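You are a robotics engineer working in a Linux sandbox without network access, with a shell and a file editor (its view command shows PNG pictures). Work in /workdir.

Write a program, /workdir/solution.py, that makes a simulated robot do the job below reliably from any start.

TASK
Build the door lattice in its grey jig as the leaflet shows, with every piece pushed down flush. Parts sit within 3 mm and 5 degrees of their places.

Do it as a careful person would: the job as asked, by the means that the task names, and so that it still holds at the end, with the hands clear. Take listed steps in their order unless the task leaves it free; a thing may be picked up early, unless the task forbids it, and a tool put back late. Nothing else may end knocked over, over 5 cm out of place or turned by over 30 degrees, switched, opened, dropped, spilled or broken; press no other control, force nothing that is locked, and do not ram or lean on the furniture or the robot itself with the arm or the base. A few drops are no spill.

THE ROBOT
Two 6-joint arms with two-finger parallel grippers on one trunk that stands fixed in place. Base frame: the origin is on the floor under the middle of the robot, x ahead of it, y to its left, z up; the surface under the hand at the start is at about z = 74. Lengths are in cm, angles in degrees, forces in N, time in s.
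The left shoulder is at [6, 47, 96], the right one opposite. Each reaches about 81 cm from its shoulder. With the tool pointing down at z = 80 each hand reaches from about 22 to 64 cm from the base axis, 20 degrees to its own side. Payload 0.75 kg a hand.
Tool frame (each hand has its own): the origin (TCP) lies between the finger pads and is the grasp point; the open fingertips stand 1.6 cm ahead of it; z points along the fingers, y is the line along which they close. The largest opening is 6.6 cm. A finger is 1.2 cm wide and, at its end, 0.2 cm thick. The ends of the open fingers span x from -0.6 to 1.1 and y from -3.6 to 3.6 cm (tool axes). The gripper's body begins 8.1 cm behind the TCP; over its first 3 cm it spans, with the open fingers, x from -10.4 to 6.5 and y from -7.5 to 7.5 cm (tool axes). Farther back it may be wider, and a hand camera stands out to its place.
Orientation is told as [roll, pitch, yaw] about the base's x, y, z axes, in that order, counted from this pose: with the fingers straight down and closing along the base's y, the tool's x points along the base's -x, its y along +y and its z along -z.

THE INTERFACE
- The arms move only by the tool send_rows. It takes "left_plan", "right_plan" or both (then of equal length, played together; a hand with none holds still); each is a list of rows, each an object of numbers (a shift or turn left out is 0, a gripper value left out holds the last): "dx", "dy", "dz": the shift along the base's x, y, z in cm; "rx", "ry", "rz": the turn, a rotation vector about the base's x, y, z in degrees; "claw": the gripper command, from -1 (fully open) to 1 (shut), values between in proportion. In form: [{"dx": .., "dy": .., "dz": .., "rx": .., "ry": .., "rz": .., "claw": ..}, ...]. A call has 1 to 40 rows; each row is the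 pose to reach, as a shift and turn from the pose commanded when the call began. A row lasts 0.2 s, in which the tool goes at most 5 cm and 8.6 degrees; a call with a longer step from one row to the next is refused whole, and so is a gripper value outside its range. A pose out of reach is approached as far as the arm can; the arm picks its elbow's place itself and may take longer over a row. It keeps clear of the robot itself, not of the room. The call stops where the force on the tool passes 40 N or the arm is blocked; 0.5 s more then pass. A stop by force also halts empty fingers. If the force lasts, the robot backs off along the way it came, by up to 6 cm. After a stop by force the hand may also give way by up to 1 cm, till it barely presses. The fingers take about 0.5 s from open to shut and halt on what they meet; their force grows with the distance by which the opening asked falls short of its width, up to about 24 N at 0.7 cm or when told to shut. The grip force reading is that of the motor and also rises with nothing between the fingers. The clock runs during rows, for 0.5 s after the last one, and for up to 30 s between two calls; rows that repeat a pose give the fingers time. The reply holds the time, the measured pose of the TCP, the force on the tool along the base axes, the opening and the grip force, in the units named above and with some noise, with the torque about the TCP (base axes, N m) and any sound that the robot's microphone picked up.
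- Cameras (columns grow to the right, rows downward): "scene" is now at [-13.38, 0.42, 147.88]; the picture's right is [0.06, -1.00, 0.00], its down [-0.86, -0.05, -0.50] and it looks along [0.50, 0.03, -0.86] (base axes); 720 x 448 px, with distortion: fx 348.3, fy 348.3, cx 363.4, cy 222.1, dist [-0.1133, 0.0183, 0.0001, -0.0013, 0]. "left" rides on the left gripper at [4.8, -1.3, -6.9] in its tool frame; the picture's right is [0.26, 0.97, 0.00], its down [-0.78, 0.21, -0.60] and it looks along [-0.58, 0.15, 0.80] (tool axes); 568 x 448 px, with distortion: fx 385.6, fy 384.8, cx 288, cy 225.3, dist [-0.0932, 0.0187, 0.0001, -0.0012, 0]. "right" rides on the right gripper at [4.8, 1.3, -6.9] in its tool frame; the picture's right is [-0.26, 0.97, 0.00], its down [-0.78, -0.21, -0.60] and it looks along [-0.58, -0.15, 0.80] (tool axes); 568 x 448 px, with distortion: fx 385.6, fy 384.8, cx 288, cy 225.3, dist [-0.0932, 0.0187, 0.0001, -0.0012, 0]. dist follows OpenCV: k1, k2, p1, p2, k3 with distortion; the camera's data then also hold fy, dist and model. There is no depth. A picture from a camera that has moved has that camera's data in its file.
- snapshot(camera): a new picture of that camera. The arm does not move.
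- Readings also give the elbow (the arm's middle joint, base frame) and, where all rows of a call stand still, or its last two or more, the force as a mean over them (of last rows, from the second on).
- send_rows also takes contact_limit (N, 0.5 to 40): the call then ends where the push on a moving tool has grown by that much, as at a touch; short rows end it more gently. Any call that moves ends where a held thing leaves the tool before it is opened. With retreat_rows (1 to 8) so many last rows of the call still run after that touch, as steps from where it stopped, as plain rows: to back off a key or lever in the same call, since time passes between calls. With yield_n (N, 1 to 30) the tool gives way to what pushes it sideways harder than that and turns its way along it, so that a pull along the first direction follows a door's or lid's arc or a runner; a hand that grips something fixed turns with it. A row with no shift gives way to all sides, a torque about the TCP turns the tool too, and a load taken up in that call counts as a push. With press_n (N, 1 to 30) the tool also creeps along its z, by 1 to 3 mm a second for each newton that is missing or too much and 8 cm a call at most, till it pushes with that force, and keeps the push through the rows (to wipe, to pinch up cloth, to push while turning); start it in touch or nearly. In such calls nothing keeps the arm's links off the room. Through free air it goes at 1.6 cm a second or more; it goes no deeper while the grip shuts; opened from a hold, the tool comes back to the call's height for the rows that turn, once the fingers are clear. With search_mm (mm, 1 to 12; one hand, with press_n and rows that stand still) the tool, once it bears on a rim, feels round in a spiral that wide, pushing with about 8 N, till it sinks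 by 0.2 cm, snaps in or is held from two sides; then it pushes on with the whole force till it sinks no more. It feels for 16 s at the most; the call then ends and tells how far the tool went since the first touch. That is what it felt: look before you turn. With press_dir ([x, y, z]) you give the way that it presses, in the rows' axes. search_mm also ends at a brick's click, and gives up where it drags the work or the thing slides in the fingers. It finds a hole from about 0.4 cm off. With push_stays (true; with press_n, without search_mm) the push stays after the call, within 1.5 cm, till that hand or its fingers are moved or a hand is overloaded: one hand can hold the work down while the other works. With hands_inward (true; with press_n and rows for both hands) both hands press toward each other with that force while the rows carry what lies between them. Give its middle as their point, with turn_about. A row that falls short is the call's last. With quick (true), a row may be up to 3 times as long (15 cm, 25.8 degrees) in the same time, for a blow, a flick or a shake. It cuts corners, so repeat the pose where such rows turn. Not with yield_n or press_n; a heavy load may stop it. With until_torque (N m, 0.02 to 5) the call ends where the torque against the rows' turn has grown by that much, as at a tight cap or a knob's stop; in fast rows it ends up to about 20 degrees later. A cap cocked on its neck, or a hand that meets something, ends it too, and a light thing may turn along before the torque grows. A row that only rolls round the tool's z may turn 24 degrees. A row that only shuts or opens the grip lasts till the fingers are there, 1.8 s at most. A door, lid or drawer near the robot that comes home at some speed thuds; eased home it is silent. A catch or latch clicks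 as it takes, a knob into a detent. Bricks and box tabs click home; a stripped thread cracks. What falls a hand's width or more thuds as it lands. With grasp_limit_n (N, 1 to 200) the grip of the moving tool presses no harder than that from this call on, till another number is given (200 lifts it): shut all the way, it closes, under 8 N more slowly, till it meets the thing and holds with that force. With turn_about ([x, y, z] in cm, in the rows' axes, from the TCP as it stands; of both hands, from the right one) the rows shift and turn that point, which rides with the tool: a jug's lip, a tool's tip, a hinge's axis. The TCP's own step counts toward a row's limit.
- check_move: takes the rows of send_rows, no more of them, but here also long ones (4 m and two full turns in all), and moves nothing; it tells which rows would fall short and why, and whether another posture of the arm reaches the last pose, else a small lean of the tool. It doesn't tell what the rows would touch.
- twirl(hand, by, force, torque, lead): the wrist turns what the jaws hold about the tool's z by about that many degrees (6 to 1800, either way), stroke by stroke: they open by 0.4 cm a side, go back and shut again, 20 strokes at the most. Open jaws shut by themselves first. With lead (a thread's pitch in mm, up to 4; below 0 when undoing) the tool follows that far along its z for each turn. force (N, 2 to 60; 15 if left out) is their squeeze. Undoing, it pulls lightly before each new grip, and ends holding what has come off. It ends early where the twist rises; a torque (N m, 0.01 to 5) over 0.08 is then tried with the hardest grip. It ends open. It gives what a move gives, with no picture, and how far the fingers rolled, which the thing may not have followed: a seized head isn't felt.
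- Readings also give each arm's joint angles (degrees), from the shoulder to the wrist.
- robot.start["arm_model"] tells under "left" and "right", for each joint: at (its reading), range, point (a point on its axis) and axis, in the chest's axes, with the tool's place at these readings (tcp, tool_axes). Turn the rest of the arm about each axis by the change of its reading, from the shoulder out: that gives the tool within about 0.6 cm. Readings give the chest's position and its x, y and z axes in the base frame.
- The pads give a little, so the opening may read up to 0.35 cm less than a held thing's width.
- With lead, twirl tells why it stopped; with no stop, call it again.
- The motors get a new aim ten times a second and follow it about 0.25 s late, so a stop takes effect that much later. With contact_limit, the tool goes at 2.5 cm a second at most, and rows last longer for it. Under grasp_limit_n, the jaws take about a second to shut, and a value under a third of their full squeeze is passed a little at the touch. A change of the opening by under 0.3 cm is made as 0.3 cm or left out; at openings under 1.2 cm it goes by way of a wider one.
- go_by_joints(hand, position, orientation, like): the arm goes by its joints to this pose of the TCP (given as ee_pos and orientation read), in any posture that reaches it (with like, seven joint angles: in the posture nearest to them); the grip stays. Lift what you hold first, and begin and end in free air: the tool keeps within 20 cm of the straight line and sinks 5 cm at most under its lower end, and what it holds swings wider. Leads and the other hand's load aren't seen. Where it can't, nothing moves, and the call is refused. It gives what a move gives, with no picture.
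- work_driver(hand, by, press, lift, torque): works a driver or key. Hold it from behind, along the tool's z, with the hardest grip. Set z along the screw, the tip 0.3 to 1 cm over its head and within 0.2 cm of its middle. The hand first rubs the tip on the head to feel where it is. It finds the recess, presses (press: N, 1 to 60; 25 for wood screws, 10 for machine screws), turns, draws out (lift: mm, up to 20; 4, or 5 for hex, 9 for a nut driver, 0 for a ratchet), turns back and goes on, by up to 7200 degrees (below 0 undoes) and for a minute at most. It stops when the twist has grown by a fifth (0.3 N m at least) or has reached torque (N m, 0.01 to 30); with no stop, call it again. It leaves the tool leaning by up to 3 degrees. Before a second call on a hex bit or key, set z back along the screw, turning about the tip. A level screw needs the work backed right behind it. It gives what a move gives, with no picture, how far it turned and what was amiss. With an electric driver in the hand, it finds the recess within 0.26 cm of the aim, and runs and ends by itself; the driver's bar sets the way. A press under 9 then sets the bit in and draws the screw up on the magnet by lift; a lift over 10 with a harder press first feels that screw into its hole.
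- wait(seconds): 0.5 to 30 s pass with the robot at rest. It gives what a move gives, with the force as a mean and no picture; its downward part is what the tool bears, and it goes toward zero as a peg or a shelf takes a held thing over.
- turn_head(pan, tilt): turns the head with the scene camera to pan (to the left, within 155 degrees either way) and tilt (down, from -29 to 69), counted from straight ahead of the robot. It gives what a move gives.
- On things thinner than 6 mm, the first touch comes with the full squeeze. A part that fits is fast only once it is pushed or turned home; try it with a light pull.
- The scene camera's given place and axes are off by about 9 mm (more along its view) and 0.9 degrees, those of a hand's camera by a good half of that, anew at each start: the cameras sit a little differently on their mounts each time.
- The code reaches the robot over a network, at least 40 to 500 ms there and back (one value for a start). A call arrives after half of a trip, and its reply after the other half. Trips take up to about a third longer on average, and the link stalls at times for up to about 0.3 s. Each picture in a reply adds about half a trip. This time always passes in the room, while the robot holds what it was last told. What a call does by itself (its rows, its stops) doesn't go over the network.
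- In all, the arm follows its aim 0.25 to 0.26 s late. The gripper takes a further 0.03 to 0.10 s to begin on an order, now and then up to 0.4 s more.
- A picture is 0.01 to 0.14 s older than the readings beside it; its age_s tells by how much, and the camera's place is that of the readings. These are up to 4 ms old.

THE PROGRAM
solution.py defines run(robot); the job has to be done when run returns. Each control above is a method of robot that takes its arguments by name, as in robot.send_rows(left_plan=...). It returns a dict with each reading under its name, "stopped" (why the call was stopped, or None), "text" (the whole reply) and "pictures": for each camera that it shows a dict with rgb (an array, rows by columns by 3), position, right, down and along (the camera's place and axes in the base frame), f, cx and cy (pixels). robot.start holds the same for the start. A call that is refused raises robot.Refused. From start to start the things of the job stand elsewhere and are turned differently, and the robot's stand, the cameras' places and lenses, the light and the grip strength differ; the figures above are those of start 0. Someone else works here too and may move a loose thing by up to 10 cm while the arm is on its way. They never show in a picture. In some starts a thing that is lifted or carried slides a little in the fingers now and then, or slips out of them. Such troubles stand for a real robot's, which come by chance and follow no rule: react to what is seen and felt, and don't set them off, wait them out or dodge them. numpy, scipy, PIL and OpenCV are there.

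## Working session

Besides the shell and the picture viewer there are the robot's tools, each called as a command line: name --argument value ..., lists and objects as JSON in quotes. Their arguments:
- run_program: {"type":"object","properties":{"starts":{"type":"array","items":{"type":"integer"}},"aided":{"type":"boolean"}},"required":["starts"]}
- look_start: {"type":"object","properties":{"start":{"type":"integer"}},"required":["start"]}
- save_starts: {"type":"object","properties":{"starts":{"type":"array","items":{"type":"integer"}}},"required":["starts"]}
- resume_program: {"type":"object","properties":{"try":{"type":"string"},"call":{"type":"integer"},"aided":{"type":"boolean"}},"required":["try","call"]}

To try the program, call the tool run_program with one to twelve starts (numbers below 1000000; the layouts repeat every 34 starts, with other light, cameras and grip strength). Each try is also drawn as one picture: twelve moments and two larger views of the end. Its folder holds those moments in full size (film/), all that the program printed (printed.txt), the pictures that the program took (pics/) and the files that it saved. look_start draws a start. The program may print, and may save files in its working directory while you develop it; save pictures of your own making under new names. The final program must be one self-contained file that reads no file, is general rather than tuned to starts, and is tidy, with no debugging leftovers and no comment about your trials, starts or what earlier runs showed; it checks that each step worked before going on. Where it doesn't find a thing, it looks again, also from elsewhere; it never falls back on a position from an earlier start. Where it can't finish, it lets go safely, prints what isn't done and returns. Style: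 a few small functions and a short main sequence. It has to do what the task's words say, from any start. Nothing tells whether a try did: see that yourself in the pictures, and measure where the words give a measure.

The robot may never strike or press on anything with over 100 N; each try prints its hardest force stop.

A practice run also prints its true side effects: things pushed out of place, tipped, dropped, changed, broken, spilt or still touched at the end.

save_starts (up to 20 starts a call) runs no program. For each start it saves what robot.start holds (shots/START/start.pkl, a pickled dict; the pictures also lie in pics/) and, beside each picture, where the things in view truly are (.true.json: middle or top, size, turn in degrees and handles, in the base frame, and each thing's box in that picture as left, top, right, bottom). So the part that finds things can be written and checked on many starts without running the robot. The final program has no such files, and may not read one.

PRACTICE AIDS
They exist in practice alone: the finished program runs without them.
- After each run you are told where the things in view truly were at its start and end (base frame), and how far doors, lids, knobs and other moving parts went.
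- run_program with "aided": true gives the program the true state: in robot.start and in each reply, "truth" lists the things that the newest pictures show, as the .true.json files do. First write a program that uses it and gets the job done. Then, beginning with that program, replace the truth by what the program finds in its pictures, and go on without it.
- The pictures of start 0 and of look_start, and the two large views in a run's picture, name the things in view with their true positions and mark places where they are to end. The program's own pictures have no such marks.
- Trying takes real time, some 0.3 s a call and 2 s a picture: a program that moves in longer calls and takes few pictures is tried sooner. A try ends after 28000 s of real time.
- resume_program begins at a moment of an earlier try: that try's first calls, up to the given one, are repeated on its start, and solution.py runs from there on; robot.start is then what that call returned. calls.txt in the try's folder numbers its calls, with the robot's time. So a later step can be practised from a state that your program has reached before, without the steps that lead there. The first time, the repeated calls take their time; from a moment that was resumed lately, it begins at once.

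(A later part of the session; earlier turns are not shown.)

```bash
cd /workdir && wc -l src/*.py && cat src/60_bench.py
```

```text
  276 src/10_geom.py
  287 src/20_vision.py
  233 src/30_arm.py
   64 src/40_survey.py
  145 src/50_holds.py
  149 src/60_bench.py
  439 src/70_moves.py
   65 src/80_main.py
 1658 total


# ------------------------------------------------------------------------------------ the bench

SURE = 0.77
LOOKOUTS = [(14, -33), (-18, -28), (0, -35), (0, 0), (-20, 0), (0, -18), (0, 26), (-20, 24), (-5, -48)]


class Bench:
    """The two arms and what they know of the pieces."""

    def __init__(self, robot):
        self.robot, self.pieces = robot, kit()
        self.arms = [Arm(robot, 'left'), Arm(robot, 'right')]

    def things(self, but=None):
        return BENCH + [(piece.shape, piece.at) for piece in self.pieces if piece is not but and not piece.lost]

    def other(self, arm):
        return self.arms[arm is self.arms[0]]

    def park(self, arm):
        """Takes a hand out of the way."""
        rest = hand_pose((-20, 36 * arm.sign, 18), -20 * arm.sign)
        arm.recover()
        if norm(change(arm.tool(), rest)[:3]) > 3:
            arm.move(arm.above(8), rest, pace=3)

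    def clear(self):
        """Lets go of whatever the hands may hold, and takes them away."""
        for arm in sorted(self.arms, key=lambda arm: arm.tip()[2]):
            for _ in range(3):
                with suppress(Trouble):
                    arm.grip(min(arm.opening + 0.6, FULL_OPENING))
                    self.park(arm)
                    break

    def survey(self):
        """Finds the jig, and lets each arm learn its way about it."""
        for arm in self.arms:
            arm.jump(hand_pose((36, 38 * arm.sign, 96), -20 * arm.sign))
        for pan, tilt in ((0, 48), (-6, 42), (6, 54), (0, 36)):
            self.robot.turn_head(pan=pan, tilt=tilt)
            jig = find_jig(View(self.robot.snapshot(camera='scene')['pictures']['scene']), self.things())
            if jig is not None:
                break
        else:
            raise Trouble('the jig does not show')
        for arm in self.arms:
            arm.jig = jig
        for arm in self.arms:
            calibrate(arm, self.things())
            self.park(arm)

    def watch(self, arm, point, distance=30):
        """Turns a free hand's camera on a point."""
        way = (point - arm.mount(arm.model)[:3, 3]) * [1, 1, 0]
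        back, height = norm(way) - np.clip(norm(way) - 0.83 * distance, 24, 56), 8 + 0.28 * distance
        tool = hand_pose((0, 0, 0), 0, np.clip(heading((height, back)) - 36, -20, 30))
        tool = pose(rz=heading(way) - heading((tool @ arm.camera)[:3, 2])) @ tool
        tool = pose(*point - back * unit(way) + (0, 0, height) - (tool @ arm.camera)[:3, 3]) @ tool
        if norm(change(arm.tool(), tool)[:3]) > 1.5 or arm.opening < 6:
            if arm.tip()[2] < 3:
                arm.move(arm.above(4), pace=1)
            arm.move(arm.above(5), tool, pace=3, opening=FULL_OPENING)

    def look(self, arm, piece):
        """A picture from a hand, with its camera placed by the other things that are known."""
        arm.rest()
        view = arm.snapshot()
        shades = view.shades + self.other(arm).body()
        view.shades = shades + [(piece.shape, piece.at)]
        first = view.at  # DEBUG
        fit_camera(view, self.things(piece), (0.04,) * 3 + (0.1,) * 3, (3, 2))
        print('    look', arm.side, six(inv(first) @ view.at))  # DEBUG
        view.shades = shades
        return view

    def views(self, piece, point, distance=30):
        """Pictures of a point from both hands."""
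        for arm in sorted(self.arms, key=lambda arm: norm(arm.tip() - point)):
            self.watch(arm, point, distance)
        return [self.look(arm, piece) for arm in self.arms]

    def could_lie(self, piece, at):
        """Whether the piece, in this pose, would rest on something and not be buried in another one."""
        things, core = self.things(piece), carry(at, piece.core)
        return inside(things, core - (0, 0, 0.5), 0.6).any() and inside(things[len(BENCH):], core, 0.1).mean() < 0.5

    def measure(self, piece, views, guesses, spread, least=SURE):
        """Looks for the piece near some guessed poses; gives the share of its edges that show, or 0 if too few do."""
        at, share = locate(views, self.things(piece), piece.shape, guesses, spread)
        print('    measure', piece.name, round(share, 2), six(inv(guesses[0]) @ at), six(at))  # DEBUG
        keep(piece.name, views, self.things(piece) + [(piece.shape, at)])  # DEBUG
        if share <= least or piece.lost and not self.could_lie(piece, at):
            return 0
        piece.at = at
        return share

    def confirm(self, piece, arm):
        """Makes sure, from close by, that the piece still lies where it did."""
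        self.park(self.other(arm))
        self.watch(arm, piece.at[:3, 3], 24 if piece.is_bar else 18)
        guesses = [piece.at @ pose(rx=roll) for roll in ((0, 180) if piece.strayed and not piece.is_ring else (0,))]
        least = 0.45 if piece.strayed else 0.7
        piece.lost = not self.measure(piece, [self.look(arm, piece)], guesses, piece.spread(0.3, 0.2, 0.02), least)
        piece.strayed = False
        return not piece.lost

    def inspect(self, piece):
        """Sees how the piece sits in its place."""
        views = self.views(piece, piece.place[:3, 3])
        guesses = [raised(piece.place, height) for height in (0, 0.45, 0.9, 1.35)] + [piece.at]
        piece.lost = not (self.measure(piece, views, guesses, piece.spread(0.2, 0.1, 0.35)) or
                          self.measure(piece, views, guesses, piece.spread(0.6, 0.5, 0.5)))
        if not piece.lost and piece.is_flush():
            piece.at = raised(piece.place, max(piece.misfit()[1].mean(), 0))

    def seek(self, piece, x, y):
        """Seeks the piece's colour around a point; gives the views, and the poses in which it may lie there."""
        for _ in range(2):
            views = self.views(piece, np.array([x, y, -0.5]))
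            maps = [evidence(view, self.things(piece), piece.kind) for view in views]
            at, score = search_colour(views, maps, piece.core, pose(x, y, -0.5), np.array([8, 8, 1, 3, 4, 60]))
            print('    seek', piece.name, round(x, 1), round(y, 1), round(score, 2), six(at))  # DEBUG
            if score < 0.4:
                return views, []
            if norm(at[:2, 3] - (x, y)) < 5:
                break
            x, y = at[:2, 3]
        spots = [at] if self.could_lie(piece, at) else [at] + [view.slid(at, TABLE + 0.4) for view in views]
        rolls = (0,) if piece.is_ring else range(0, 360, 90 if piece.is_bar else 45)
        return views, [spot @ pose(along, rx=roll)
                       for spot, roll, along in product(spots, rolls, (-1.5, 0, 1.5) if piece.is_bar else (0,))]

    def find(self, piece):
        """Looks for a piece where it was last known to be, then around there, then all over the mat."""
        last, spread = piece.at[:2, 3], piece.spread(0.6, 0.5, 0.5)
        below = pose(*last, -0.9, rz=heading(piece.at[:2, 0]))
        best = self.measure(piece, self.views(piece, below[:3, 3]), [below, piece.at], spread, 0.65)
        for x, y in [last, *LOOKOUTS] if best < SURE else ():
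            views, guesses = self.seek(piece, x, y)
            if guesses:
                best = self.measure(piece, views, guesses, spread + (0, 0, 0, 6, 0, 0), best or 0.55) or best
            if best:
                break
        piece.lost, piece.strayed = not best, True
        if piece.lost:
            raise Trouble(f'{piece.name} is nowhere to be seen')
```

```bash
cd /workdir && cat src/70_moves.py
```

```text
# ------------------------------------------------------------------------------------ handling a piece

PADS = pose(*TIP - (0, 0, 0.5))
SLIDE = np.array([0.3, 0.05, 0.3, 0.2, 3, 0.2])
KEEP_OFF = Shape('robot', [box(-2.3, 2.3, -3, 3, -3, 3)])


class Grip:
    """A piece in a hand, on its way to the goal of a leg."""

    def __init__(self, bench, piece, leg):
        self.bench, self.piece, self.arm, self.hold = bench, piece, leg.arm, leg.hold
        self.turn, self.goal, self.held = leg.turn, leg.goal, inv(leg.hold.tool)
        self.place, self.push = {}, dict(ahead=0, left=0, down=0)

    def backed(self, tool, by):
        """A pose of the tool, drawn back from the side on which it holds the piece."""
        return pose(*by * (tool @ self.held @ self.hold.side)[:3, 2]) @ tool

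    def thread(self, grasp):
        """Leads a finger into the lap, as the hand's camera shows it, on the slant of its back; gives the grasp."""
        arm, piece = self.arm, self.piece
        arm.rest()
        view = arm.snapshot()
        at, share = locate([view], self.bench.things(piece), piece.shape, [piece.at], piece.spread(0.2, 0.12, 0.12))
        print('    thread', piece.name, round(share, 2), six(inv(piece.at) @ at), six(at))  # DEBUG
        keep(piece.name, [view], self.bench.things(piece) + [(piece.shape, at)])  # DEBUG
        outward = (grasp @ self.held)[:3, 0]
        if share > 0.55:
            grasp = pose(*outward * (outward @ (at - piece.at)[:3, 3])) @ grasp
        entry = pose(*0.05 * outward) @ grasp
        arm.settle(self.backed(entry, 1.1), (0.25, 0.08, 0.2), tries=7)
        arm.move(self.backed(entry, 0.45), pose(*0.15 * outward) @ grasp, pace=0.15)
        print('      threaded', six(inv(arm.tool()) @ grasp), arm.opening)  # DEBUG
        return grasp

    def close(self, source):
        """Closes the fingers on the piece."""
        arm, hold = self.arm, self.hold
        grasp = source @ self.turn @ hold.tool
        arm.move(arm.above(4), self.backed(grasp, max(CARRY_LEVEL + 1 - source[2, 3], 4)), self.backed(grasp, 2),
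                 opening=hold.span + hold.gap)
        arm.settle(self.backed(grasp, 1.3), 0.2)
        if hold.is_tight:
            grasp = self.thread(grasp)
        else:
            arm.move(grasp, pace=0.2)
        arm.grip(0, rows=5, grasp_limit_n=200)
        self.held = pose(*six(inv(arm.tool()) @ grasp) * [1, 0, 1, 0, 1, 0]) @ self.held
        print('      gripped', arm.opening, six(inv(arm.tool()) @ grasp))  # DEBUG
        self.check()

    def lift(self):
        """Lifts the piece clear of what it lies on."""
        arm, piece, helper = self.arm, self.piece, self.bench.other(self.arm)
        self.follow()
        if piece.at[2, 3] < CARRY_LEVEL - 1:
            helped = piece.may_bind() and hold_down(helper, arm, piece)
            arm.move(raised(arm.tool(), 1), pace=0.3)
            self.follow()
            arm.move(raised(arm.tool(), max(CARRY_LEVEL - piece.at[2, 3], 0)), pace=1)
            if helped:
                helper.move(helper.above(3), pace=0.5)
                self.bench.park(helper)

    def holds_it(self):
        return -0.3 < self.arm.opening - self.hold.span < 0.15

    def check(self):
        if not self.holds_it():
            raise Trouble(f'{self.piece.name} is not in the fingers')

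    def bring(self):
        """Carries the piece above its goal; gives whether the hand could set it there as it now holds it."""
        self.lift()
        arm, above = self.arm, raised(self.goal, CARRY_LEVEL - self.goal[2, 3]) @ inv(self.held)
        extra = 0 if norm(change(arm.tool(), above)[:2]) < 1.5 else 3 if self.piece.is_bar else 1
        rise = max(CARRY_LEVEL + extra - (arm.tool() @ self.held)[2, 3], 0)
        arm.move(raised(arm.tool(), rise), raised(above, extra), above)
        if not self.sight() and self.piece.is_bar:
            return False
        tool = raised(self.goal, 0.8) @ inv(self.held)
        return room(arm, pose(*0.25 * arm.inward(tool)) @ tool) > -0.5

    def sight(self):
        """Sees with both cameras how the piece lies in the fingers, between which it may slide and pivot."""
        bench, piece = self.bench, self.piece
        self.check()
        bench.watch(bench.other(self.arm), self.goal[:3, 3] + (0, 0, 1.5), 33)
        self.follow()
        views = [bench.look(arm, piece) for arm in (bench.other(self.arm), self.arm)]
        self.check()
        pads, between = views[1].at @ inv(self.arm.camera) @ PADS, inv(PADS) @ self.held
        at, share = max((locate(views, bench.things(piece), piece.shape.moved(between), [pads], SLIDE * k)
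                         for k in (1, 3)), key=lambda fit: fit[1])
        seen = share > (0.52 if piece.is_bar else 0.4)
        print('    sight', piece.name, round(share, 2), six(inv(pads) @ at), six(at @ between))  # DEBUG
        keep(piece.name, views, bench.things(piece) + [(piece.shape, at @ between)])  # DEBUG
        if seen:
            self.held = inv(self.arm.tool()) @ at @ between
            self.follow()
        return seen

    def follow(self):
        self.piece.at = self.arm.tool() @ self.held

    def tool(self):
        side = self.hold.side
        return self.goal @ side @ askew(self.piece, **self.place) @ inv(self.held @ side)

    def is_last(self):
        return norm((self.goal - self.piece.place)[:3, 3]) < 0.01

    def is_astride(self):
        """Whether it holds an upper bar on the lower ones, about at its place."""
        off = six(inv(self.goal) @ self.arm.tool() @ self.held)
        return self.piece.is_upper_bar and self.is_last() and (np.abs(off) < (0.7, 0.7, 2.2, 20, 10, 3)).all()

    def height(self):
        """How far the piece stands above its goal, at the fingers."""
        spot = inv(self.held) @ pose(*TIP)
        return (self.arm.tool() @ self.held @ spot - self.goal @ spot)[2, 3]

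    def force(self):
        return self.goal[:3, :3] @ [self.push['ahead'], self.push['left'], -self.push['down']]

    def hover(self, **place):
        self.place, self.push = place, dict(ahead=0, left=0, down=0)
        self.arm.settle(self.tool(), 0.15)

    def go(self, pace=0.15, **steps):
        """Steers the piece through places near its goal, and with pushes (N); gives its height."""
        way, forces = [], []
        for values in np.broadcast(*steps.values(), [0]):
            start, force = self.tool(), self.force()
            for name, value in zip(steps, values):
                (self.push if name in self.push else self.place)[name] = value
            rows = self.arm.path(start, self.tool(), pace, 1 + norm(self.force() - force) / 3)
            way += rows
            forces += list(np.linspace(force, self.force(), len(rows) + 1)[1:])
        self.arm.send(self.arm.led(way, forces))
        print('      go', *[f'{k}={np.array(v).round(2)}' for k, v in steps.items()], '->', six(inv(self.goal) @ self.arm.tool() @ self.held), round(self.height(), 2))  # DEBUG
        return self.height()

    def work_down(self, level, press):
        """Pushes the piece down to a level; where it sticks, it is rubbed to and fro ever harder."""
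        size, strokes = 0, np.array([[1, -1, 0, 0, 0], [0, 0, 1, -1, 0]])
        for _ in range(5):
            before = self.height()
            if before < level:
                break
            self.go(up=max(before - 0.15, -0.1), down=press)
            if size:
                rub = min(0.5 * (size + 1), 2.2) * strokes
                self.go(along=0.2 * strokes[0], aside=0.2 * strokes[1], ahead=rub[0], left=rub[1], pace=0.1)
            size += self.height() > before - 0.1
        self.ease()

    def push_in(self):
        """Pushes a bar halfway home while the fingers still keep it from rolling."""
        for press in (3, 7, 12, 17, 22):
            if self.go(up=self.height() - 0.2, down=press) < 0.85:
                break
        self.ease()

    def ease(self):
        self.go(up=self.height(), ahead=0, left=0, down=0)

    def loosen(self):
        self.arm.grip(self.hold.span + 0.22)

    def shake_down(self, up=None):
        """Pushes the loose bar from side to side between the fingers, so that it drops where it fits."""
        self.go(up=up or 0.3 - carry(self.goal @ inv(self.held), TIP)[2] + 0.48 * abs(self.hold.tool[2, 0]),
                aside=[0, 0.4, -0.4, 0.35, -0.35, 0], swing=[0, 0, 0, 0.2, 0.2, 0], pace=0.18)

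    def let_go(self):
        self.arm.grip(self.hold.span + (0.2 if self.hold.is_tight else 0.5))
        self.arm.move(self.backed(self.arm.tool(), 2.5), pace=0.4)


def set_down(grip):
    grip.bring()
    grip.hover(up=0.4)
    grip.go(up=-0.15, pace=0.1)
    grip.piece.at = grip.goal


def seat_lower_bar(grip):
    """The left end drops in first; the bar is pushed home against it, and the other end follows."""
    left = np.sign(grip.goal[1, 0])
    grip.hover(along=-0.25 * left, up=1.2)
    grip.loosen()
    grip.shake_down()
    grip.arm.grip(0, rows=5, grasp_limit_n=5)
    grip.go(along=[0.4 * left, 0.1 * left])
    grip.loosen()
    grip.shake_down()


def seat_far_bar(grip):
    """Held by one end, the bar feels for the far pocket first, then for the near one."""
    grip.hover(along=0.3, up=1.5, tilt=-0.2)
    grip.go(up=1.4, swing=[0, 0.7, -0.7, 0.4, 0], tilt=[-0.9, -1.0, -1.2, -1.4, -1.4], pace=0.05)
    grip.go(along=-0.35, up=1.3, tilt=-1.3)
    for _ in range(4):
        if grip.go(up=0.3, tilt=-0.3, aside=[0, 0.6, -0.6, 0], swing=[0, -0.6, 0.6, 0]) < 0.25:
            break


def seat_upper_bar(grip):
    """The laps feel for those of the lower bars. To try anew the bar is barely lifted, as these may cling to it."""
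    grip.hover(up=min(grip.height() + 0.3, 1.9))
    grip.work_down(1.35, press=3)


def seat_in_cell(grip):
    """Lowered level into its cell, the piece is rubbed till it sinks into the mouth of its joints."""
    grip.hover(up=2.0)
    grip.go(up=1.05, pace=0.1)
    grip.work_down(1.3, press=2)


def insert(grip):
    """Brings a piece into its joints; gives whether it may be let go there."""
    piece = grip.piece
    for _ in range(3):
        if not (grip.is_astride() or grip.bring()):
            break
        if piece.is_lower_bar:
            (seat_far_bar if grip.hold.in_lap else seat_lower_bar)(grip)
            piece.at = grip.goal
            return True
        (seat_upper_bar if piece.is_bar else seat_in_cell)(grip)
        grip.sight()
        if piece.has_entered():
            if piece.is_bar:
                grip.push_in()
            return True
    return grip.is_astride()


def put_aside(grip):
    """Sets a piece that has shifted in the fingers down on the mat, to be taken anew."""
    grip.arm.recover()
    grip.bench.park(grip.bench.other(grip.arm))
    goals = stopovers(grip.piece, grip.hold.roll, range(0, 360, 45))
    grip.goal = min(goals, key=lambda goal: effort(grip.arm, goal @ inv(grip.held)))
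    set_down(grip)


def hand_over(giver):
    """The other hand takes a fallen piece from its next side, a quarter turn nearer to upright; gives its grip."""
    bench, piece = giver.bench, giver.piece
    giver.bring()
    busy = piece.at @ pose(carry(inv(giver.held), TIP)[0])
    leg = cheapest(piece, onward_legs(bench, [bench.other(giver.arm)], piece, next_roll(giver.hold.roll), piece.at,
                                      [(KEEP_OFF, busy)]))
    if not leg:
        raise Trouble(f'the other hand does not reach {piece.name}')
    taker = Grip(bench, piece, leg)
    try:
        taker.close(piece.at)
    except Trouble:
        taker.let_go()
        raise
    giver.let_go()
    bench.park(giver.arm)
    return taker


def carry_piece(bench, piece):
    """Takes a piece one leg nearer to its place."""
    roll = piece.roll()
    leg = cheapest(piece, meeting_legs(bench, piece, roll) if roll else
                   onward_legs(bench, bench.arms, piece, 0, piece.untwisted(), bench.things(piece)))
    if not leg:
        return shove(bench, piece)
    if not bench.confirm(piece, leg.arm) or piece.roll() != roll:
        return
    grip, placed = Grip(bench, piece, leg), False
    try:
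        grip.close(piece.untwisted())
        checkpoint(piece.name + ' held', bench, grip)  # DEBUG
        if roll:
            grip = hand_over(grip)
        if not grip.is_last():
            set_down(grip)
        elif insert(grip):
            placed = True
        else:
            put_aside(grip)
    except Trouble:
        grip.follow()
        if not grip.holds_it() or piece.may_bind():
            raise
        put_aside(grip)
    grip.let_go()
    if placed:
        bench.inspect(piece)


# ------------------------------------------------------------------------------------ pushing flush

def pointers(arms, spot, yaws, best_yaw=0):
    """The arms and tool poses that press on a spot with the lowest edge of the fingertips, the most upright first."""
    ways = []
    for arm in arms:
        for lean in (0, 10, 15, 20, 25, 30, 35, 40, 44):
            for yaw in yaws:
                tool = hand_pose(spot, yaw, lean) @ pose(x=-0.48 * (lean > 0))
                least = min(room(arm, tool), room(arm, raised(tool, 2)))
                if least > 1.5:
                    ways.append((lean / 10 + 8 / least + abs((yaw - best_yaw + 90) % 180 - 90) / 200, arm, tool))
    return [way[1:] for way in sorted(ways, key=lambda way: way[0])]


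def shoves(piece):
    """Spots behind the ends of a piece, each with a way along the jig's walls that leads out to the free mat."""
    middle, half = piece.at[:3, 3], piece.thickness() / 2
    for end in sorted(carry(piece.at, piece.ends), key=lambda end: -end[0]):
        back = pose(*end, rz=np.clip(90 * np.round(heading(end - middle) / 90), -90, 90))
        ahead = -back[:3, 0]
        out = 18 - 6 * ahead[0] - (2 * middle - end) @ ahead if np.abs(middle[:2]).max() > 13 else 0
        ups, asides = np.linspace(0.1 - half, half - 0.15, 3), (0, 0.5, -0.5, 0.9, -0.9)
        for length, up, aside in product((max(out, 5), 4), ups, asides):
            yield carry(back, (0.7 + half, aside, up)), length * ahead


def shove_paths(bench, piece):
    """Arms, and ways for their fingertips, that would meet the piece from behind and nothing else."""
    itself, others = [(piece.shape, piece.at)], bench.things(piece)
    for spot, way in shoves(piece):
        for arm, tool in pointers(bench.arms, spot, range(-90, 91, 30), heading(way) + 90)[:50]:
            steps = [pose(*share * way) @ tool for share in np.linspace(0, 1, int(norm(way)) + 2)]
            if (not clashes(itself, tool, 0) and any(clashes(itself, step, 0, -0.12) for step in steps[1:4]) and
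                    all(room(arm, step) > 0 and not clashes(others, step, 0, 0.2) for step in steps)):
                yield arm, tool, way


def shove(bench, piece):
    """Where the fingers cannot get round a piece, their tips shove it to a better spot."""
    arm, tool, way = next(islice(shove_paths(bench, piece), piece.tried.count('shove'), None), (None,) * 3)
    if arm is None:
        raise Trouble(f'no hand reaches {piece.name}')
    piece.tried.append('shove')
    print(piece.name, arm.side, 'drag', carry(tool, TIP), way, six(tool @ DOWN)[3:], 0)  # DEBUG
    bench.park(bench.other(arm))
    arm.move(arm.above(4), raised(tool, 6), raised(tool, 3), opening=0)
    arm.settle(raised(tool, 2.3), 0.12)
    arm.move(raised(tool, 0.9), pace=0.2)
    print('      dragging', change(raised(tool, 0.9), arm.tool()))  # DEBUG
    if change(tool, arm.tool())[2] > 1.3:
        raise Trouble(f'the fingers do not get behind {piece.name}')
    arm.move(tool, pace=0.2)
    arm.send(arm.led(arm.path(tool, pose(*way) @ tool, 0.4)), contact_limit=20)
    print('      dragged', change(pose(*way) @ tool, arm.tool()))  # DEBUG
    arm.move(pose(*-0.5 * unit(way)) @ raised(arm.tool(), 3), pace=0.5)
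    piece.at, piece.lost = pose(*way - unit(way)) @ piece.at, True


def press(arm, tool, opening, height, most):
    """Comes down with the fingertips on a piece of some height, and pushes ever harder toward a pose."""
    arm.move(arm.above(4), raised(tool, 3.3), opening=opening)
    arm.settle(raised(tool, height + 0.5), 0.12)
    for force in (2, 9, 16, most, most):
        way = arm.path(arm.tool(), raised(tool, max(height - 0.2, 0)), 0.15, 4)
        pushed = np.linalg.lstsq(arm.levers(way[-1]), arm.strain / SOFTNESS, rcond=None)[0]
        arm.send(arm.led(way, np.linspace(pushed, (0, 0, -force), len(way))))
        *stray, height = change(tool, arm.tool())[:3]
        print('      press', force, (arm.tool() - tool)[:3, 3])  # DEBUG
        if force > 15 and height < 0.08 or force > 5 and norm(stray) > 0.35:
            break


def hold_down(helper, arm, piece):
    """Bears on one of the inner bars, as near to the middle as the other hand leaves room; gives whether it does."""
    busy = arm.body() + [(PALM, raised(arm.tool(), 3)), (piece.shape, piece.at)]
    points = np.linspace(*np.r_[PALM.edges, FINGER_SHADE.edges].transpose(1, 0, 2), 9).reshape(-1, 3)
    for y, x in product((1.5, 5, 8), (-INNER, INNER)):
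        for _, tool in pointers([helper], (x, y * helper.sign, FLOOR + HEIGHT), range(-90, 91, 15)):
            if not any(inside(busy, carry(raised(tool, up), points), 1.8).any() for up in (0, 3.3)):
                print('   hold down', helper.side, x, y, six(tool @ DOWN)[3:])  # DEBUG
                press(helper, tool, 0, 0.1, 16)
                return True
    print('   hold down: no room')  # DEBUG
    return False


def line_up(bench):
    """Nudges the lower bars to the left ends of their pockets, so that their laps stand in line."""
    bench.park(bench.arms[0])
    for bar in bench.pieces[:4]:
        for arm, tool in pointers(bench.arms[1:], (bar.place[0, 3], -12.7, 0.3), (0, 15, 30))[:1]:
            if not clashes(bench.things()[len(BENCH):], tool, 0):
                arm.move(arm.above(3), raised(tool, 3), opening=0)
                arm.settle(tool, 0.12)
                arm.move(pose(y=1.1) @ tool, pace=0.15)
                print('   nudged', arm.tip())  # DEBUG
                arm.move(tool, raised(tool, 3), pace=0.3)


def push(bench, piece, spot, most):
    """One push on a spot of the piece's top, or as near to it as a hand can reach."""
    both_tips = piece.is_ring and not spot.any()
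    for share in (1,) if piece.is_ring else (1, 0.92, 0.85, 0.65, 0.45):
        top = share * spot + (0, 0, HEIGHT / 2)
        flush = carry(piece.place, top)
        for arm, tool in pointers(bench.arms, flush, (-45, 45) if both_tips else range(-90, 91, 15)):
            print('   push', piece.name, arm.side, top, six(tool @ DOWN)[3:], most)  # DEBUG
            bench.park(bench.other(arm))
            press(arm, tool, 4.2 * both_tips, max(carry(piece.aligned(), top)[2] - flush[2], 0.1), most)
            return arm.move(raised(tool, 3), pace=0.5)


def push_spots(piece):
    """Where to push next, as the piece then sits: first in the middle, then where it is highest or sticks."""
    def highest(out):
        return out * unit(piece.ends[piece.misfit()[1].argmax()])

    if np.ptp(piece.misfit()[1]) < 0.4:
        yield highest(0.8 if piece.kind == 'strip' and piece.laps_up else 0)
    if piece.is_upper_bar:
        joint = highest(OUTER)
        yield from (joint, -joint, 0 * joint)
    for _ in range(5):
        yield highest(INNER if piece.is_upper_bar else OUTER if piece.is_bar else 2.2)


def push_home(bench, piece):
    """Pushes, ever harder, and looks in turn; gives False if the piece does not give way."""
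    for turn, spot in enumerate(push_spots(piece)):
        push(bench, piece, spot, min(26 + 2 * turn, 32))
        bench.inspect(piece)
        if piece.lost or piece.is_flush() or not piece.has_entered():
            return True
    return False
```

```bash
cd /workdir && cat src/80_main.py && cat dev/e12.py && cat dev/mk.py && cat dev/final.py
```

```text
# ------------------------------------------------------------------------------------ the job

ATTEMPTS = 12


def push_risen(bench, pieces):
    """Looks over pieces that were put in, and pushes those down again that no longer sit flush."""
    views = bench.views(bench.pieces[0], np.zeros(3), 38)
    for piece in pieces:
        bench.measure(piece, views, [piece.at, raised(piece.at, 0.45)], piece.spread(0.05, 0.05, 0.2), 0.7)
    for piece in pieces:
        if not piece.is_flush(0.2):
            print('RISEN', piece.name, piece.misfit())  # DEBUG
            bench.inspect(piece)
            if not piece.lost and not piece.is_flush():
                push_home(bench, piece)
            piece.lost = False


def install(bench, piece):
    """Does whatever the piece needs next, as the pictures show it, till it sits flush."""
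    jammed = False
    for attempt in range(ATTEMPTS):
        try:
            if attempt == ATTEMPTS // 2:
                push_risen(bench, bench.pieces[:bench.pieces.index(piece)])
            if piece.lost:
                bench.find(piece)
            if piece.is_flush(0.28 if jammed else 0.17):
                return
            if piece.has_entered() and not jammed:
                jammed = not push_home(bench, piece)
            else:
                jammed = False
                if piece is bench.pieces[4]:
                    line_up(bench)
                carry_piece(bench, piece)
        except Trouble as trouble:
            print(f'{piece.name}: {trouble}')
            piece.lost = True
            bench.clear()
    raise Trouble(f'{piece.name} does not go in')


def build(bench):
    try:
        for piece in bench.pieces:
            install(bench, piece)
            checkpoint(piece.name + ' done', bench)  # DEBUG
        push_risen(bench, bench.pieces)
    finally:
        bench.clear()


def run(robot):
    bench = Bench(robot)
    try:
        bench.survey()
        build(bench)
    except Trouble as trouble:
        print(f'Stopped: {trouble}.')
    left = [piece.name for piece in bench.pieces if piece.lost or not piece.is_flush(0.28)]
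    print(f'Not flush in the jig: {", ".join(left)}.' if left else 'All pieces sit flush in the jig.')
def main(robot):
    job(robot)
    say(DBG[-1], 'calls', Spy.n, 'stops', sum('STOP' in l or 'SAYS' in l for l in DBG), [l for l in DBG if l.startswith(('RISEN', 'Stopped')) or ': ' in l[:10]])
# mk.py experiment [run point]
import sys,glob,pickle,base64,zlib,py_compile
state=None
for run,point in zip(sys.argv[2::2],sys.argv[3::2]):
    L=pickle.load(open('/workdir/runs/'+run+'/log.pkl','rb')); raw=L[5][point]; n=pickle.loads(raw)['n']
    r=[m for m in L[1] if m['n']<=n][-1]['r']
    state=(state or [])+[(r['left_ee_pos']+r['right_ee_pos'],base64.b64encode(zlib.compress(raw)).decode())]; print('resume',run,'call',n)
s=''.join(open(f).read() for f in sorted(glob.glob('/workdir/src/[1-8]*.py')))+open('/workdir/dev/hook.py').read()+f'STATE = {state!r}\n'+open(sys.argv[1]).read()
open('/workdir/solution.py','w').write(s); py_compile.compile('/workdir/solution.py',doraise=True)
# final.py [out] : the build without log lines, and a static check of it
import glob,ast,sys,builtins,re,symtable
s=''.join(l for f in sorted(glob.glob('/workdir/src/[1-8]*.py')) for l in open(f) if '# DEBUG' not in l)
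out=sys.argv[1] if len(sys.argv)>1 else '/workdir/solution.py'
open(out,'w').write(s); tree=ast.parse(s)
top=symtable.symtable(s,'s','exec'); G={x.get_name() for x in top.get_symbols() if x.is_assigned() or x.is_imported()}
def walk(t):
    for x in t.get_symbols():
        if x.is_global() and x.is_referenced() and x.get_name() not in G and not hasattr(builtins,x.get_name()): print('UNDEFINED',t.get_name(),x.get_name())
    for c in t.get_children(): walk(c)
walk(top)
for f in ast.walk(tree):
    if isinstance(f,ast.FunctionDef):
        N=[n for n in ast.walk(f) if isinstance(n,ast.Name)]; loads={n.id for n in N if isinstance(n.ctx,ast.Load)}
        for v in {n.id for n in N if isinstance(n.ctx,ast.Store)}|{a.arg for a in f.args.args}:
            if v not in loads and v not in '_ self': print('unused local',f.name,v)
loads={n.id for n in ast.walk(tree) if isinstance(n,ast.Name) and isinstance(n.ctx,ast.Load)}|{n.attr for n in ast.walk(tree) if isinstance(n,ast.Attribute) and isinstance(n.ctx,ast.Load)}
for v in G|{f.name for f in ast.walk(tree) if isinstance(f,ast.FunctionDef)}|{n.attr for n in ast.walk(tree) if isinstance(n,ast.Attribute) and isinstance(n.ctx,ast.Store)}:
    if v not in loads and v not in('run','__init__'): print('unused',v)
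L=s.split('\n'); print(len(L),'lines; over 120:',[i+1 for i,l in enumerate(L) if len(l)>120])
print('long functions',[(f.name,f.end_lineno-f.lineno+1) for f in ast.walk(tree) if isinstance(f,ast.FunctionDef) and f.end_lineno-f.lineno>21])
```

```bash
cd /workdir && cat src/10_geom.py src/50_holds.py
```

```text
"""Builds the door lattice in its jig.

The program fits the edges of the kit's known shapes to its pictures. From the jig, each arm first learns where
its hand truly is. Then each piece, in the leaflet's order, is looked at, carried, felt into its joints and pushed
down, till the pictures show it flush. A piece that has been moved or has fallen is sought and taken up again.

Lengths are in cm and angles in degrees. Poses are 4 x 4 matrices in the jig's frame: its origin
is the middle of the jig at the height of the rim, x points away from the robot and y to its left.
"""
from contextlib import suppress
from itertools import islice, product

import cv2
import numpy as np
from scipy.optimize import least_squares
from scipy.spatial.transform import Rotation

inv, norm = np.linalg.inv, np.linalg.norm


class Trouble(Exception):
    """A step did not work out."""


# ------------------------------------------------------------------------------------ poses

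def pose(x=0.0, y=0.0, z=0.0, rx=0.0, ry=0.0, rz=0.0):
    """A shift and a turn, the turn given as a rotation vector."""
    T = np.eye(4)
    T[:3, :3] = cv2.Rodrigues(np.radians([rx, ry, rz]).astype(float))[0]
    T[:3, 3] = x, y, z
    return T


def frame(axes, origin):
    T = np.eye(4)
    T[:3, :3] = Rotation.from_matrix(axes).as_matrix()
    T[:3, 3] = origin
    return T


def six(T):
    """The six numbers from which pose() makes T."""
    return np.r_[T[:3, 3], Rotation.from_matrix(T[:3, :3]).as_rotvec(degrees=True)]


def change(A, B):
    """The shift and the turn from A to B, along the outer axes."""
    return np.r_[B[:3, 3] - A[:3, 3], six(B @ inv(A))[3:]]


def changed(A, step):
    B = pose(0, 0, 0, *step[3:]) @ A
    B[:3, 3] = A[:3, 3] + step[:3]
    return B


def carry(T, points):
    return np.asarray(points, float) @ T[:3, :3].T + T[:3, 3]


def raised(T, height):
    return pose(z=height) @ T


def unit(v):
    return v / np.maximum(norm(v, axis=-1, keepdims=True), 1e-9)


def heading(v):
    return np.degrees(np.arctan2(v[1], v[0]))


# ------------------------------------------------------------------------------------ shapes

COLOUR = {'jig': (205, 216, 220), 'mat': (98, 122, 155), 'tray': (205, 178, 137),
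          'dark': (138, 102, 84), 'light': (255, 238, 202), 'strip': (222, 150, 100),
          'ring': (175, 75, 62), 'robot': (20, 20, 20)}
HEIGHT = 1.6
FLOOR, TABLE, GROOVE = -0.9, -2.1, -1.8
INNER, OUTER, CELL = 3.3, 10.2, 6.6
WIDTH = {'dark': 1.2, 'light': 0.6, 'strip': 0.5, 'ring': 5.0}
LENGTH = {'dark': 23.6, 'light': 23.6, 'strip': 8.37, 'ring': 5.0}
PLAY, RING_FLATS = 0.04, 5.92
TIP = np.array([0.34, 0.0, 1.57])


def ring_of(outline, z):
    return np.c_[outline, np.full(len(outline), z)]


def oblong(x0, x1, y0, y1):
    return np.array([[x0, y0], [x1, y0], [x1, y1], [x0, y1]], float)


def prism(outline, z0, z1, turn=0):
    return carry(pose(rz=turn), [ring_of(outline, z0), ring_of(outline, z1)])


def box(x0, x1, y0, y1, z0, z1, turn=0):
    return prism(oblong(x0, x1, y0, y1), z0, z1, turn)


class Shape:
    """Convex blocks of one colour, each given by the corners of its two end faces."""

    def __init__(self, kind, blocks):
        self.kind, self.colour = kind, np.array(COLOUR[kind], float)
        self.blocks = blocks
        self.planes, edges = [], []
        for low, high in blocks:
            low_next, high_next = np.roll(low, -1, 0), np.roll(high, -1, 0)
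            ends = [np.cross(face[1] - face[0], face[2] - face[1]) for face in (low, high)]
            normals = unit(np.r_[np.cross(high_next - low, high - low_next), ends])
            points = np.r_[(low + high_next) / 2, low[:1], high[:1]]
            normals *= np.sign(((points - np.r_[low, high].mean(0)) * normals).sum(1))[:, None]
            self.planes.append((normals, (normals * points).sum(1)))
            edges += [*zip(low, low_next), *zip(high, high_next), *zip(low, high)]
        self.edges = np.array(edges)

    def moved(self, T):
        return Shape(self.kind, [carry(T, block) for block in self.blocks])


def lap_cuts():
    """Where the laps of a bar, and the pockets of the jig, begin and end."""
    half = [OUTER + 0.6 + PLAY, OUTER - 0.6 - PLAY, INNER + 0.3 + PLAY, INNER - 0.3 - PLAY]
    return [-c for c in half] + half[::-1]


def jig_shape():
    cuts = lap_cuts()
    blocks = [box(-13.2, 13.2, -13.2, 13.2, TABLE, FLOOR)]
    for turn in (0, 90, 180, 270):
        blocks += [box(11.86, 13.2, -13.2, 13.2, TABLE, 0, turn),
                   box(cuts[7], 13.2, cuts[7], 13.2, TABLE, 0, turn)]
        blocks += [box(10.88, 12, cuts[i], cuts[i + 1], FLOOR, 0, turn) for i in (1, 3, 5)]
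    return Shape('jig', blocks)


def lap_level(laps_up):
    return (-HEIGHT / 2, 0) if laps_up else (0, HEIGHT / 2)


def bar_shape(kind, laps_up):
    w, end = WIDTH[kind] / 2, LENGTH[kind] / 2
    cuts = [-end, *lap_cuts(), end]
    return Shape(kind, [box(-end, end, -w, w, *lap_level(laps_up))] +
                 [box(cuts[i], cuts[i + 1], -w, w, *lap_level(not laps_up)) for i in range(0, 10, 2)])


def strip_shape(laps_up):
    w, end = WIDTH['strip'] / 2, LENGTH['strip'] / 2
    half = [[w + PLAY, -w], [end - w, -w], [end, 0], [end - w, w], [w + PLAY, w]]
    return Shape('strip', [box(-w - PLAY, w + PLAY, -w, w, *lap_level(laps_up))] +
                 [prism(half, -HEIGHT / 2, HEIGHT / 2, turn) for turn in (0, 180)])


def ring_shape(out=WIDTH['ring'] / 2, wall=0.6):
    cut, hole = RING_FLATS / 2 ** 0.5 - out, out - wall
    mitre = (cut + out) / 2
    side = [[hole, -hole], [mitre, -mitre], [out, -cut], [out, cut], [mitre, mitre], [hole, hole]]
    return Shape('ring', [prism(side, -HEIGHT / 2, HEIGHT / 2, turn) for turn in (0, 90, 180, 270)])


def finger_blocks(margin=0.0):
    """The finger on the tool's +y side, as it stands when shut: its point, its middle and its root."""
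    grow = margin * np.array([-1, 1, -1, 1])
    tip, neck, waist, root = (ring_of(oblong(*np.array(sides) + grow), z) for *sides, z in (
        (-0.14, 0.84, -0.01, 0.165, 1.53 + margin), (-1.3, 1.43, 0.32, 1.65, -1.5),
        (-2.0, 2.3, 0.42, 2.4, -2.6), (-3.0, 2.85, 0.55, 2.8, -4.0)))
    tip[1:3] += 0.029 * (tip - neck)[1:3]
    return [(tip, neck), (neck, waist), (waist, root), box(-3.0, 2.85, 0.55, 2.8, -8, -4.0)]


TRAYS = [(-13.2, 12.2, 16.03, 43.43), (-12.77, 9.37, -29.5, -16.47)]
BENCH = [(jig_shape(), np.eye(4)),
         (Shape('tray', [box(*tray, TABLE, -1.4) for tray in TRAYS]), np.eye(4)),
         (Shape('mat', [box(-200, 200, -200, 200, TABLE - 1, TABLE)]), np.eye(4))]
FINGER_POINT, FINGER_SHADE = Shape('robot', finger_blocks()[:1]), Shape('robot', finger_blocks(0.06))
FINGER_ROOT = Shape('robot', FINGER_SHADE.blocks[1:])
PALM = Shape('robot', [box(-2.7, 2.7, -7.7, 7.7, -11.3, -8), box(-3, 3, -3, 3, -23, -11),
                       box(-10.6, -3, -2.5, 2.5, -16.5, -10.3), box(2.7, 6.7, -2.5, 2.5, -9.3, -5.9)])


class Piece:
    """A piece of the lattice, where it is and where it belongs. Its x runs along it, its origin is its middle."""

    def __init__(self, name, kind, laps_up, at, lost=False):
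        self.name, self.kind, self.laps_up = name, kind, laps_up
        self.at, self.lost, self.place = at, lost, None
        self.strayed, self.tried = False, []
        self.width, self.length = WIDTH[kind], LENGTH[kind]
        self.is_bar, self.is_ring = kind in ('dark', 'light'), kind == 'ring'
        self.is_lower_bar, self.is_upper_bar = self.is_bar and laps_up, self.is_bar and not laps_up
        self.shape = (ring_shape() if self.is_ring else
                      bar_shape(kind, laps_up) if self.is_bar else strip_shape(laps_up))
        self.turns = [pose(rz=turn) for turn in range(0, 360, 90 if self.is_ring else 180)]
        self.ends = np.array([carry(turn, (self.length / 2, 0, 0)) for turn in self.turns])
        side = (np.linspace((2.2, -1.6, 0), (2.2, 1.6, 0), 4) if self.is_ring else
                np.linspace((0.06, 0, 0), (0.47, 0, 0), 7) * self.length)
        self.core = np.concatenate([carry(turn, side) for turn in self.turns])

    def alike(self, at):
        """The poses in which it looks the same as in this one."""
        return [at @ turn for turn in self.turns]

    def aligned(self):
        """Where it is, told with its x as near as can be to that of its place."""
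        return max(self.alike(self.at), key=lambda at: at[:3, 0] @ self.place[:3, 0])

    def roll(self):
        """The turn about its length that brings the side which is now up to where its top is; to lean is to lie."""
        return max((0,) if self.is_ring else (0, 90, -90, 180),
                   key=lambda roll: (self.at @ pose(rx=roll))[2, 2] + 0.4 * (roll % 180 > 0))

    def untwisted(self):
        """Its pose without the roll that closing fingers take out."""
        return self.at if self.is_ring else self.at @ pose(rx=-heading((self.at @ pose(rx=self.roll()))[2, 2:0:-1]))

    def section(self, roll):
        """Its width and height when it lies with such a roll."""
        return (HEIGHT, self.width) if roll % 180 else (self.width, HEIGHT)

    def thickness(self):
        """Its height as it now lies."""
        return np.abs(self.at[2, 1:3]) @ (0 if self.is_ring else self.width, HEIGHT)

    def misfit(self):
        """How far its ends stray sideways from their places, and how high each stands above its place."""
        misses = carry(self.aligned(), self.ends) - carry(self.place, self.ends)
        return norm(misses[:, :2], axis=1).max() if self.at[2, 2] > 0.85 else np.inf, misses[:, 2]

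    def spread(self, along, aside, up):
        """Doubts about its pose, from those about the place of its ends."""
        pitch, yaw = np.degrees([up, aside]) / (self.length / 2)
        return np.array([along, aside, up, pitch if self.is_ring else min(10 * up, 3), pitch, yaw])

    def is_flush(self, within=0.17):
        stray, heights = self.misfit()
        return stray < 0.3 and heights.max() < within

    def has_entered(self):
        """Whether it has found its joints, so that a push would send it home."""
        stray, heights = self.misfit()
        if not self.is_bar:
            return stray < 0.25 and heights.mean() < 1.45
        if self.is_lower_bar:
            return stray < 0.25 and heights.max() < 0.5
        return stray < 0.2 and heights.mean() < 1.45 and abs(self.at[2, 1]) < 0.15

    def may_bind(self):
        """Whether it lies in or on the lattice, which is light and may come up with it."""
        return np.abs(self.at[:2, 3]).max() < 12 and self.at[2, 3] < 2 and not self.is_lower_bar


def kit():
    """The bars and strips, each in its groove, and the rings, which have yet to be found."""
    z = GROOVE + HEIGHT / 2
    bars = [Piece(f'bar {i + 1}', 'dark' if i % 4 in (0, 3) else 'light', i < 4, pose(-0.5, y, z))
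            for i, y in enumerate((17.5, 21.03, 24.3, 27.83, 31.62, 35.15, 38.42, 41.96))]
    strips = [Piece(f'strip {i + 1}', 'strip', i < 4, pose(-7.7 if i < 4 else 4.3, -17.6 - 3.595 * (i % 4), z))
              for i in range(8)]
    pieces = bars + strips + [Piece(f'ring {i + 1}', 'ring', True, pose(0, -35, z), lost=True) for i in range(4)]
    for piece, place in zip(pieces, leaflet()):
        piece.place = place
    return pieces


def leaflet():
    """The places in the leaflet's order: lower bars, upper bars, lower strips, upper strips, rings."""
    z, lines = FLOOR + HEIGHT / 2, (OUTER, INNER, -INNER, -OUTER)
    corners = [(x, y) for x in (CELL, -CELL) for y in (CELL, -CELL)]
    return ([pose(x, 0, z, rz=90) for x in lines] + [pose(0, y, z) for y in lines] +
            [pose(x, y, z, rz=heading((x, y)) + turn) for turn in (0, 90) for x, y in corners] +
            [pose(x, y, z, rz=45) for x, y in ((CELL, 0), (0, CELL), (0, -CELL), (-CELL, 0))])


# ------------------------------------------------------------------------------------ ways to hold

CARRY_LEVEL, DECK_EDGE = 3.0, 22.8
HAND_CORNERS = [(6.5, 0, -5.7), (0, 7.7, -8), (0, -7.7, -8), (-10.4, 0, -10.3)]
FINGER_RIMS = [np.r_[ring, (ring[::2] + ring[1::2]) / 2] for ring in finger_blocks()[0]]
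FINGER_POINTS = np.linspace(*FINGER_RIMS, 6).reshape(-1, 3)


class Hold:
    """A way to hold a piece: the tool's pose in the piece's frame, and the width between the pads."""

    def __init__(self, roll, tip, yaw, lean, span, gap, cost):
        self.roll, self.side = roll, pose(rx=roll)
        self.tool = self.side @ raised(hand_pose(tip, yaw, lean), 0.48 * np.sin(np.radians(lean)))
        self.span, self.gap, self.is_tight, self.cost = span, gap, gap < 0.6, cost + (lean / 25) ** 2
        self.in_lap, self.key = yaw % 180 == 90 and tip[0] > 0, (roll, *np.round(tip[:2], 1).tolist(), yaw, lean)


def holds(piece, roll):
    """Holds from the side that the roll turns up; those from the top lie on the piece's +x half.

    They go across the piece; or, with a finger in an upturned lap, along it, so that the hand may lean across."""
    strip, (width, height) = piece.kind == 'strip', piece.section(roll)
    level = max(height / 2 - 1.05, 0.05 - height / 2)
    spots = [1.0 * piece.laps_up, 1.4, 2.0, 2.7] if strip else [0, 1.5, 5.2, 6.7, 8.0]
    for lean in (0, 10, 20, 25, 30, 34, 38, 41, 44):
        ahead = 0.45 * np.cos(np.radians(lean)) * min(lean / 20, 1)
        for way in (1, -1):
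            if piece.is_ring:
                for back in (0, 0.7, 1.3):
                    yield Hold(roll, (0, -way * back, level), 90 * way, lean, width, 1.4, back)
                yield Hold(roll, (0, 0, level), 45 * way, lean, RING_FLATS, 0.68, 8)
                continue
            for x in [sign * x for x in spots[1:] for sign in (1, -1)] if roll else spots:
                yield Hold(roll, (x, 0, level), 90 - 90 * way, lean, width, 1.2, abs(x) / (3 if strip else 6))
            if piece.laps_up and not roll:
                start, end = (width / 2 + PLAY if strip else lap_cuts()[-1]), piece.length / 2
                tip = (start + end) / 2, way * ahead, 0.1
                yield Hold(0, tip, 90 * way, lean, end - start, 0.5 if strip else 0.7, 10)


def askew(piece, along=0.0, aside=0.0, up=0.0, swing=0.0, tilt=0.0):
    """A pose close to a place. Its far end may swing aside and tilt up by some more cm."""
    end = pose(piece.length / 2)
    pitch, yaw = np.degrees([tilt / piece.length, -swing / piece.length])
    return pose(along, aside, up) @ end @ pose(ry=pitch, rz=yaw) @ inv(end)


def room(arm, tool):
    """How far inside its range the arm is at a pose; below zero if its hand is too near the bench or the robot."""
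    corners = carry(tool, HAND_CORNERS)
    for (x, y, z), (ahead, _, _) in zip(corners, carry(arm.jig, corners)):
        ground = 0.7 if max(abs(x), abs(y)) < 15.5 else -0.2 if x > -15.5 else TABLE + HEIGHT
        if z < ground + 0.25 or z < 8 and ahead < DECK_EDGE - 0.6 * max(z, 0):
            return -1
    return slack(arm.joints(tool))


def effort(arm, tool):
    """How awkward a pose is for an arm."""
    least = room(arm, tool)
    if least <= 0:
        return np.inf
    stretched = least < 6 and room(arm, pose(*-0.5 * arm.inward(tool)) @ tool) < 0
    return 4 / (least + 1) + 2 * stretched + abs(arm.joints(tool)[5]) / 150


def inside(things, points, margin=0.0):
    """Which of the points lie in any of the things."""
    found = np.zeros(len(points), bool)
    for shape, at in things:
        local = carry(inv(at), points)
        for normals, offsets in shape.planes:
            found |= (local @ normals.T < offsets + margin).all(1)
    return found


def clashes(things, tool, opening, margin=0.0):
    """Whether the fingers would be in something."""
    points = np.concatenate([carry(at, FINGER_POINTS - (0, 0, 0.15)) for _, at in fingers(tool, opening)])
    return inside(things, points, margin).any()


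class Leg:
    """One trip of a piece in one hand; turn tells which of its like ends or sides is held."""

    def __init__(self, cost=np.inf, arm=None, hold=None, turn=None, goal=None):
        self.cost, self.arm, self.hold, self.turn, self.goal = cost, arm, hold, turn, goal


def best_leg(arms, piece, roll, source, goals, things=()):
    """The cheapest arm and hold that reach a piece both at the source and at one of the goals."""
    best = Leg()
    for hold in sorted(holds(piece, roll), key=lambda hold: hold.cost):
        for arm in arms if hold.cost < best.cost else ():
            last, k = min((effort(arm, raised(goal, 0.8) @ hold.tool), k) for k, goal in enumerate(goals))
            for turn in piece.turns[:1 if roll else None] if hold.cost + last < best.cost else ():
                grasp = source @ turn @ hold.tool
                cost = hold.cost + last + effort(arm, grasp) + 0.3 * piece.tried.count((arm.side, hold.key))
                if cost < best.cost and not clashes(things, grasp, hold.span + hold.gap):
                    best = Leg(cost, arm, hold, turn, goals[k])
    return best


def stopovers(piece, roll, yaws):
    """Poses on the free mat in front of the jig, which both arms reach."""
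    return [pose(-20 + piece.is_bar, 0, TABLE + piece.section(roll)[1] / 2, rz=yaw) @ pose(rx=-roll)
            for yaw in yaws if yaw % 180 == 90 or not piece.is_bar]


def onward_legs(bench, arms, piece, roll, source, things):
    """The best trip of a piece straight to its place, and those by way of the mat."""
    if roll:
        return [best_leg(arms, piece, roll, source, stopovers(piece, roll, (0, 90, 180, 270)), things)]
    legs = [best_leg(arms, piece, 0, source, piece.alike(piece.place), things)]
    for stop in stopovers(piece, 0, (90, 0, 45, 135)) if legs[0].cost > 7 else ():
        legs.append(best_leg(arms, piece, 0, source, piece.alike(stop), things))
        legs[-1].cost += 3 + best_leg(bench.arms, piece, 0, stop, piece.alike(piece.place)).cost
    return legs


def next_roll(roll):
    return 0 if roll % 180 else 90


def meeting_legs(bench, piece, roll):
    """For each arm, the best trip that shows the other hand the next side of a fallen piece."""
    legs = []
    for arm in bench.arms:
        yaw = 0 if (roll - next_roll(roll)) * arm.sign < 0 else 180
        meeting = pose(-19, 0, CARRY_LEVEL, rx=45 * arm.sign) @ pose(rz=yaw) @ pose(rx=-next_roll(roll))
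        legs.append(best_leg([arm], piece, roll, piece.untwisted(), [meeting], bench.things(piece)))
    return legs


def cheapest(piece, legs):
    """The best of some legs, or None if none of them will do."""
    leg = min(legs, key=lambda leg: leg.cost)
    if leg.cost == np.inf:
        return None
    piece.tried.append((leg.arm.side, leg.hold.key))
    print(piece.name, leg.arm.side, leg.hold.key, leg.goal[:3, 3], round(leg.cost, 1))  # DEBUG
    return leg
```

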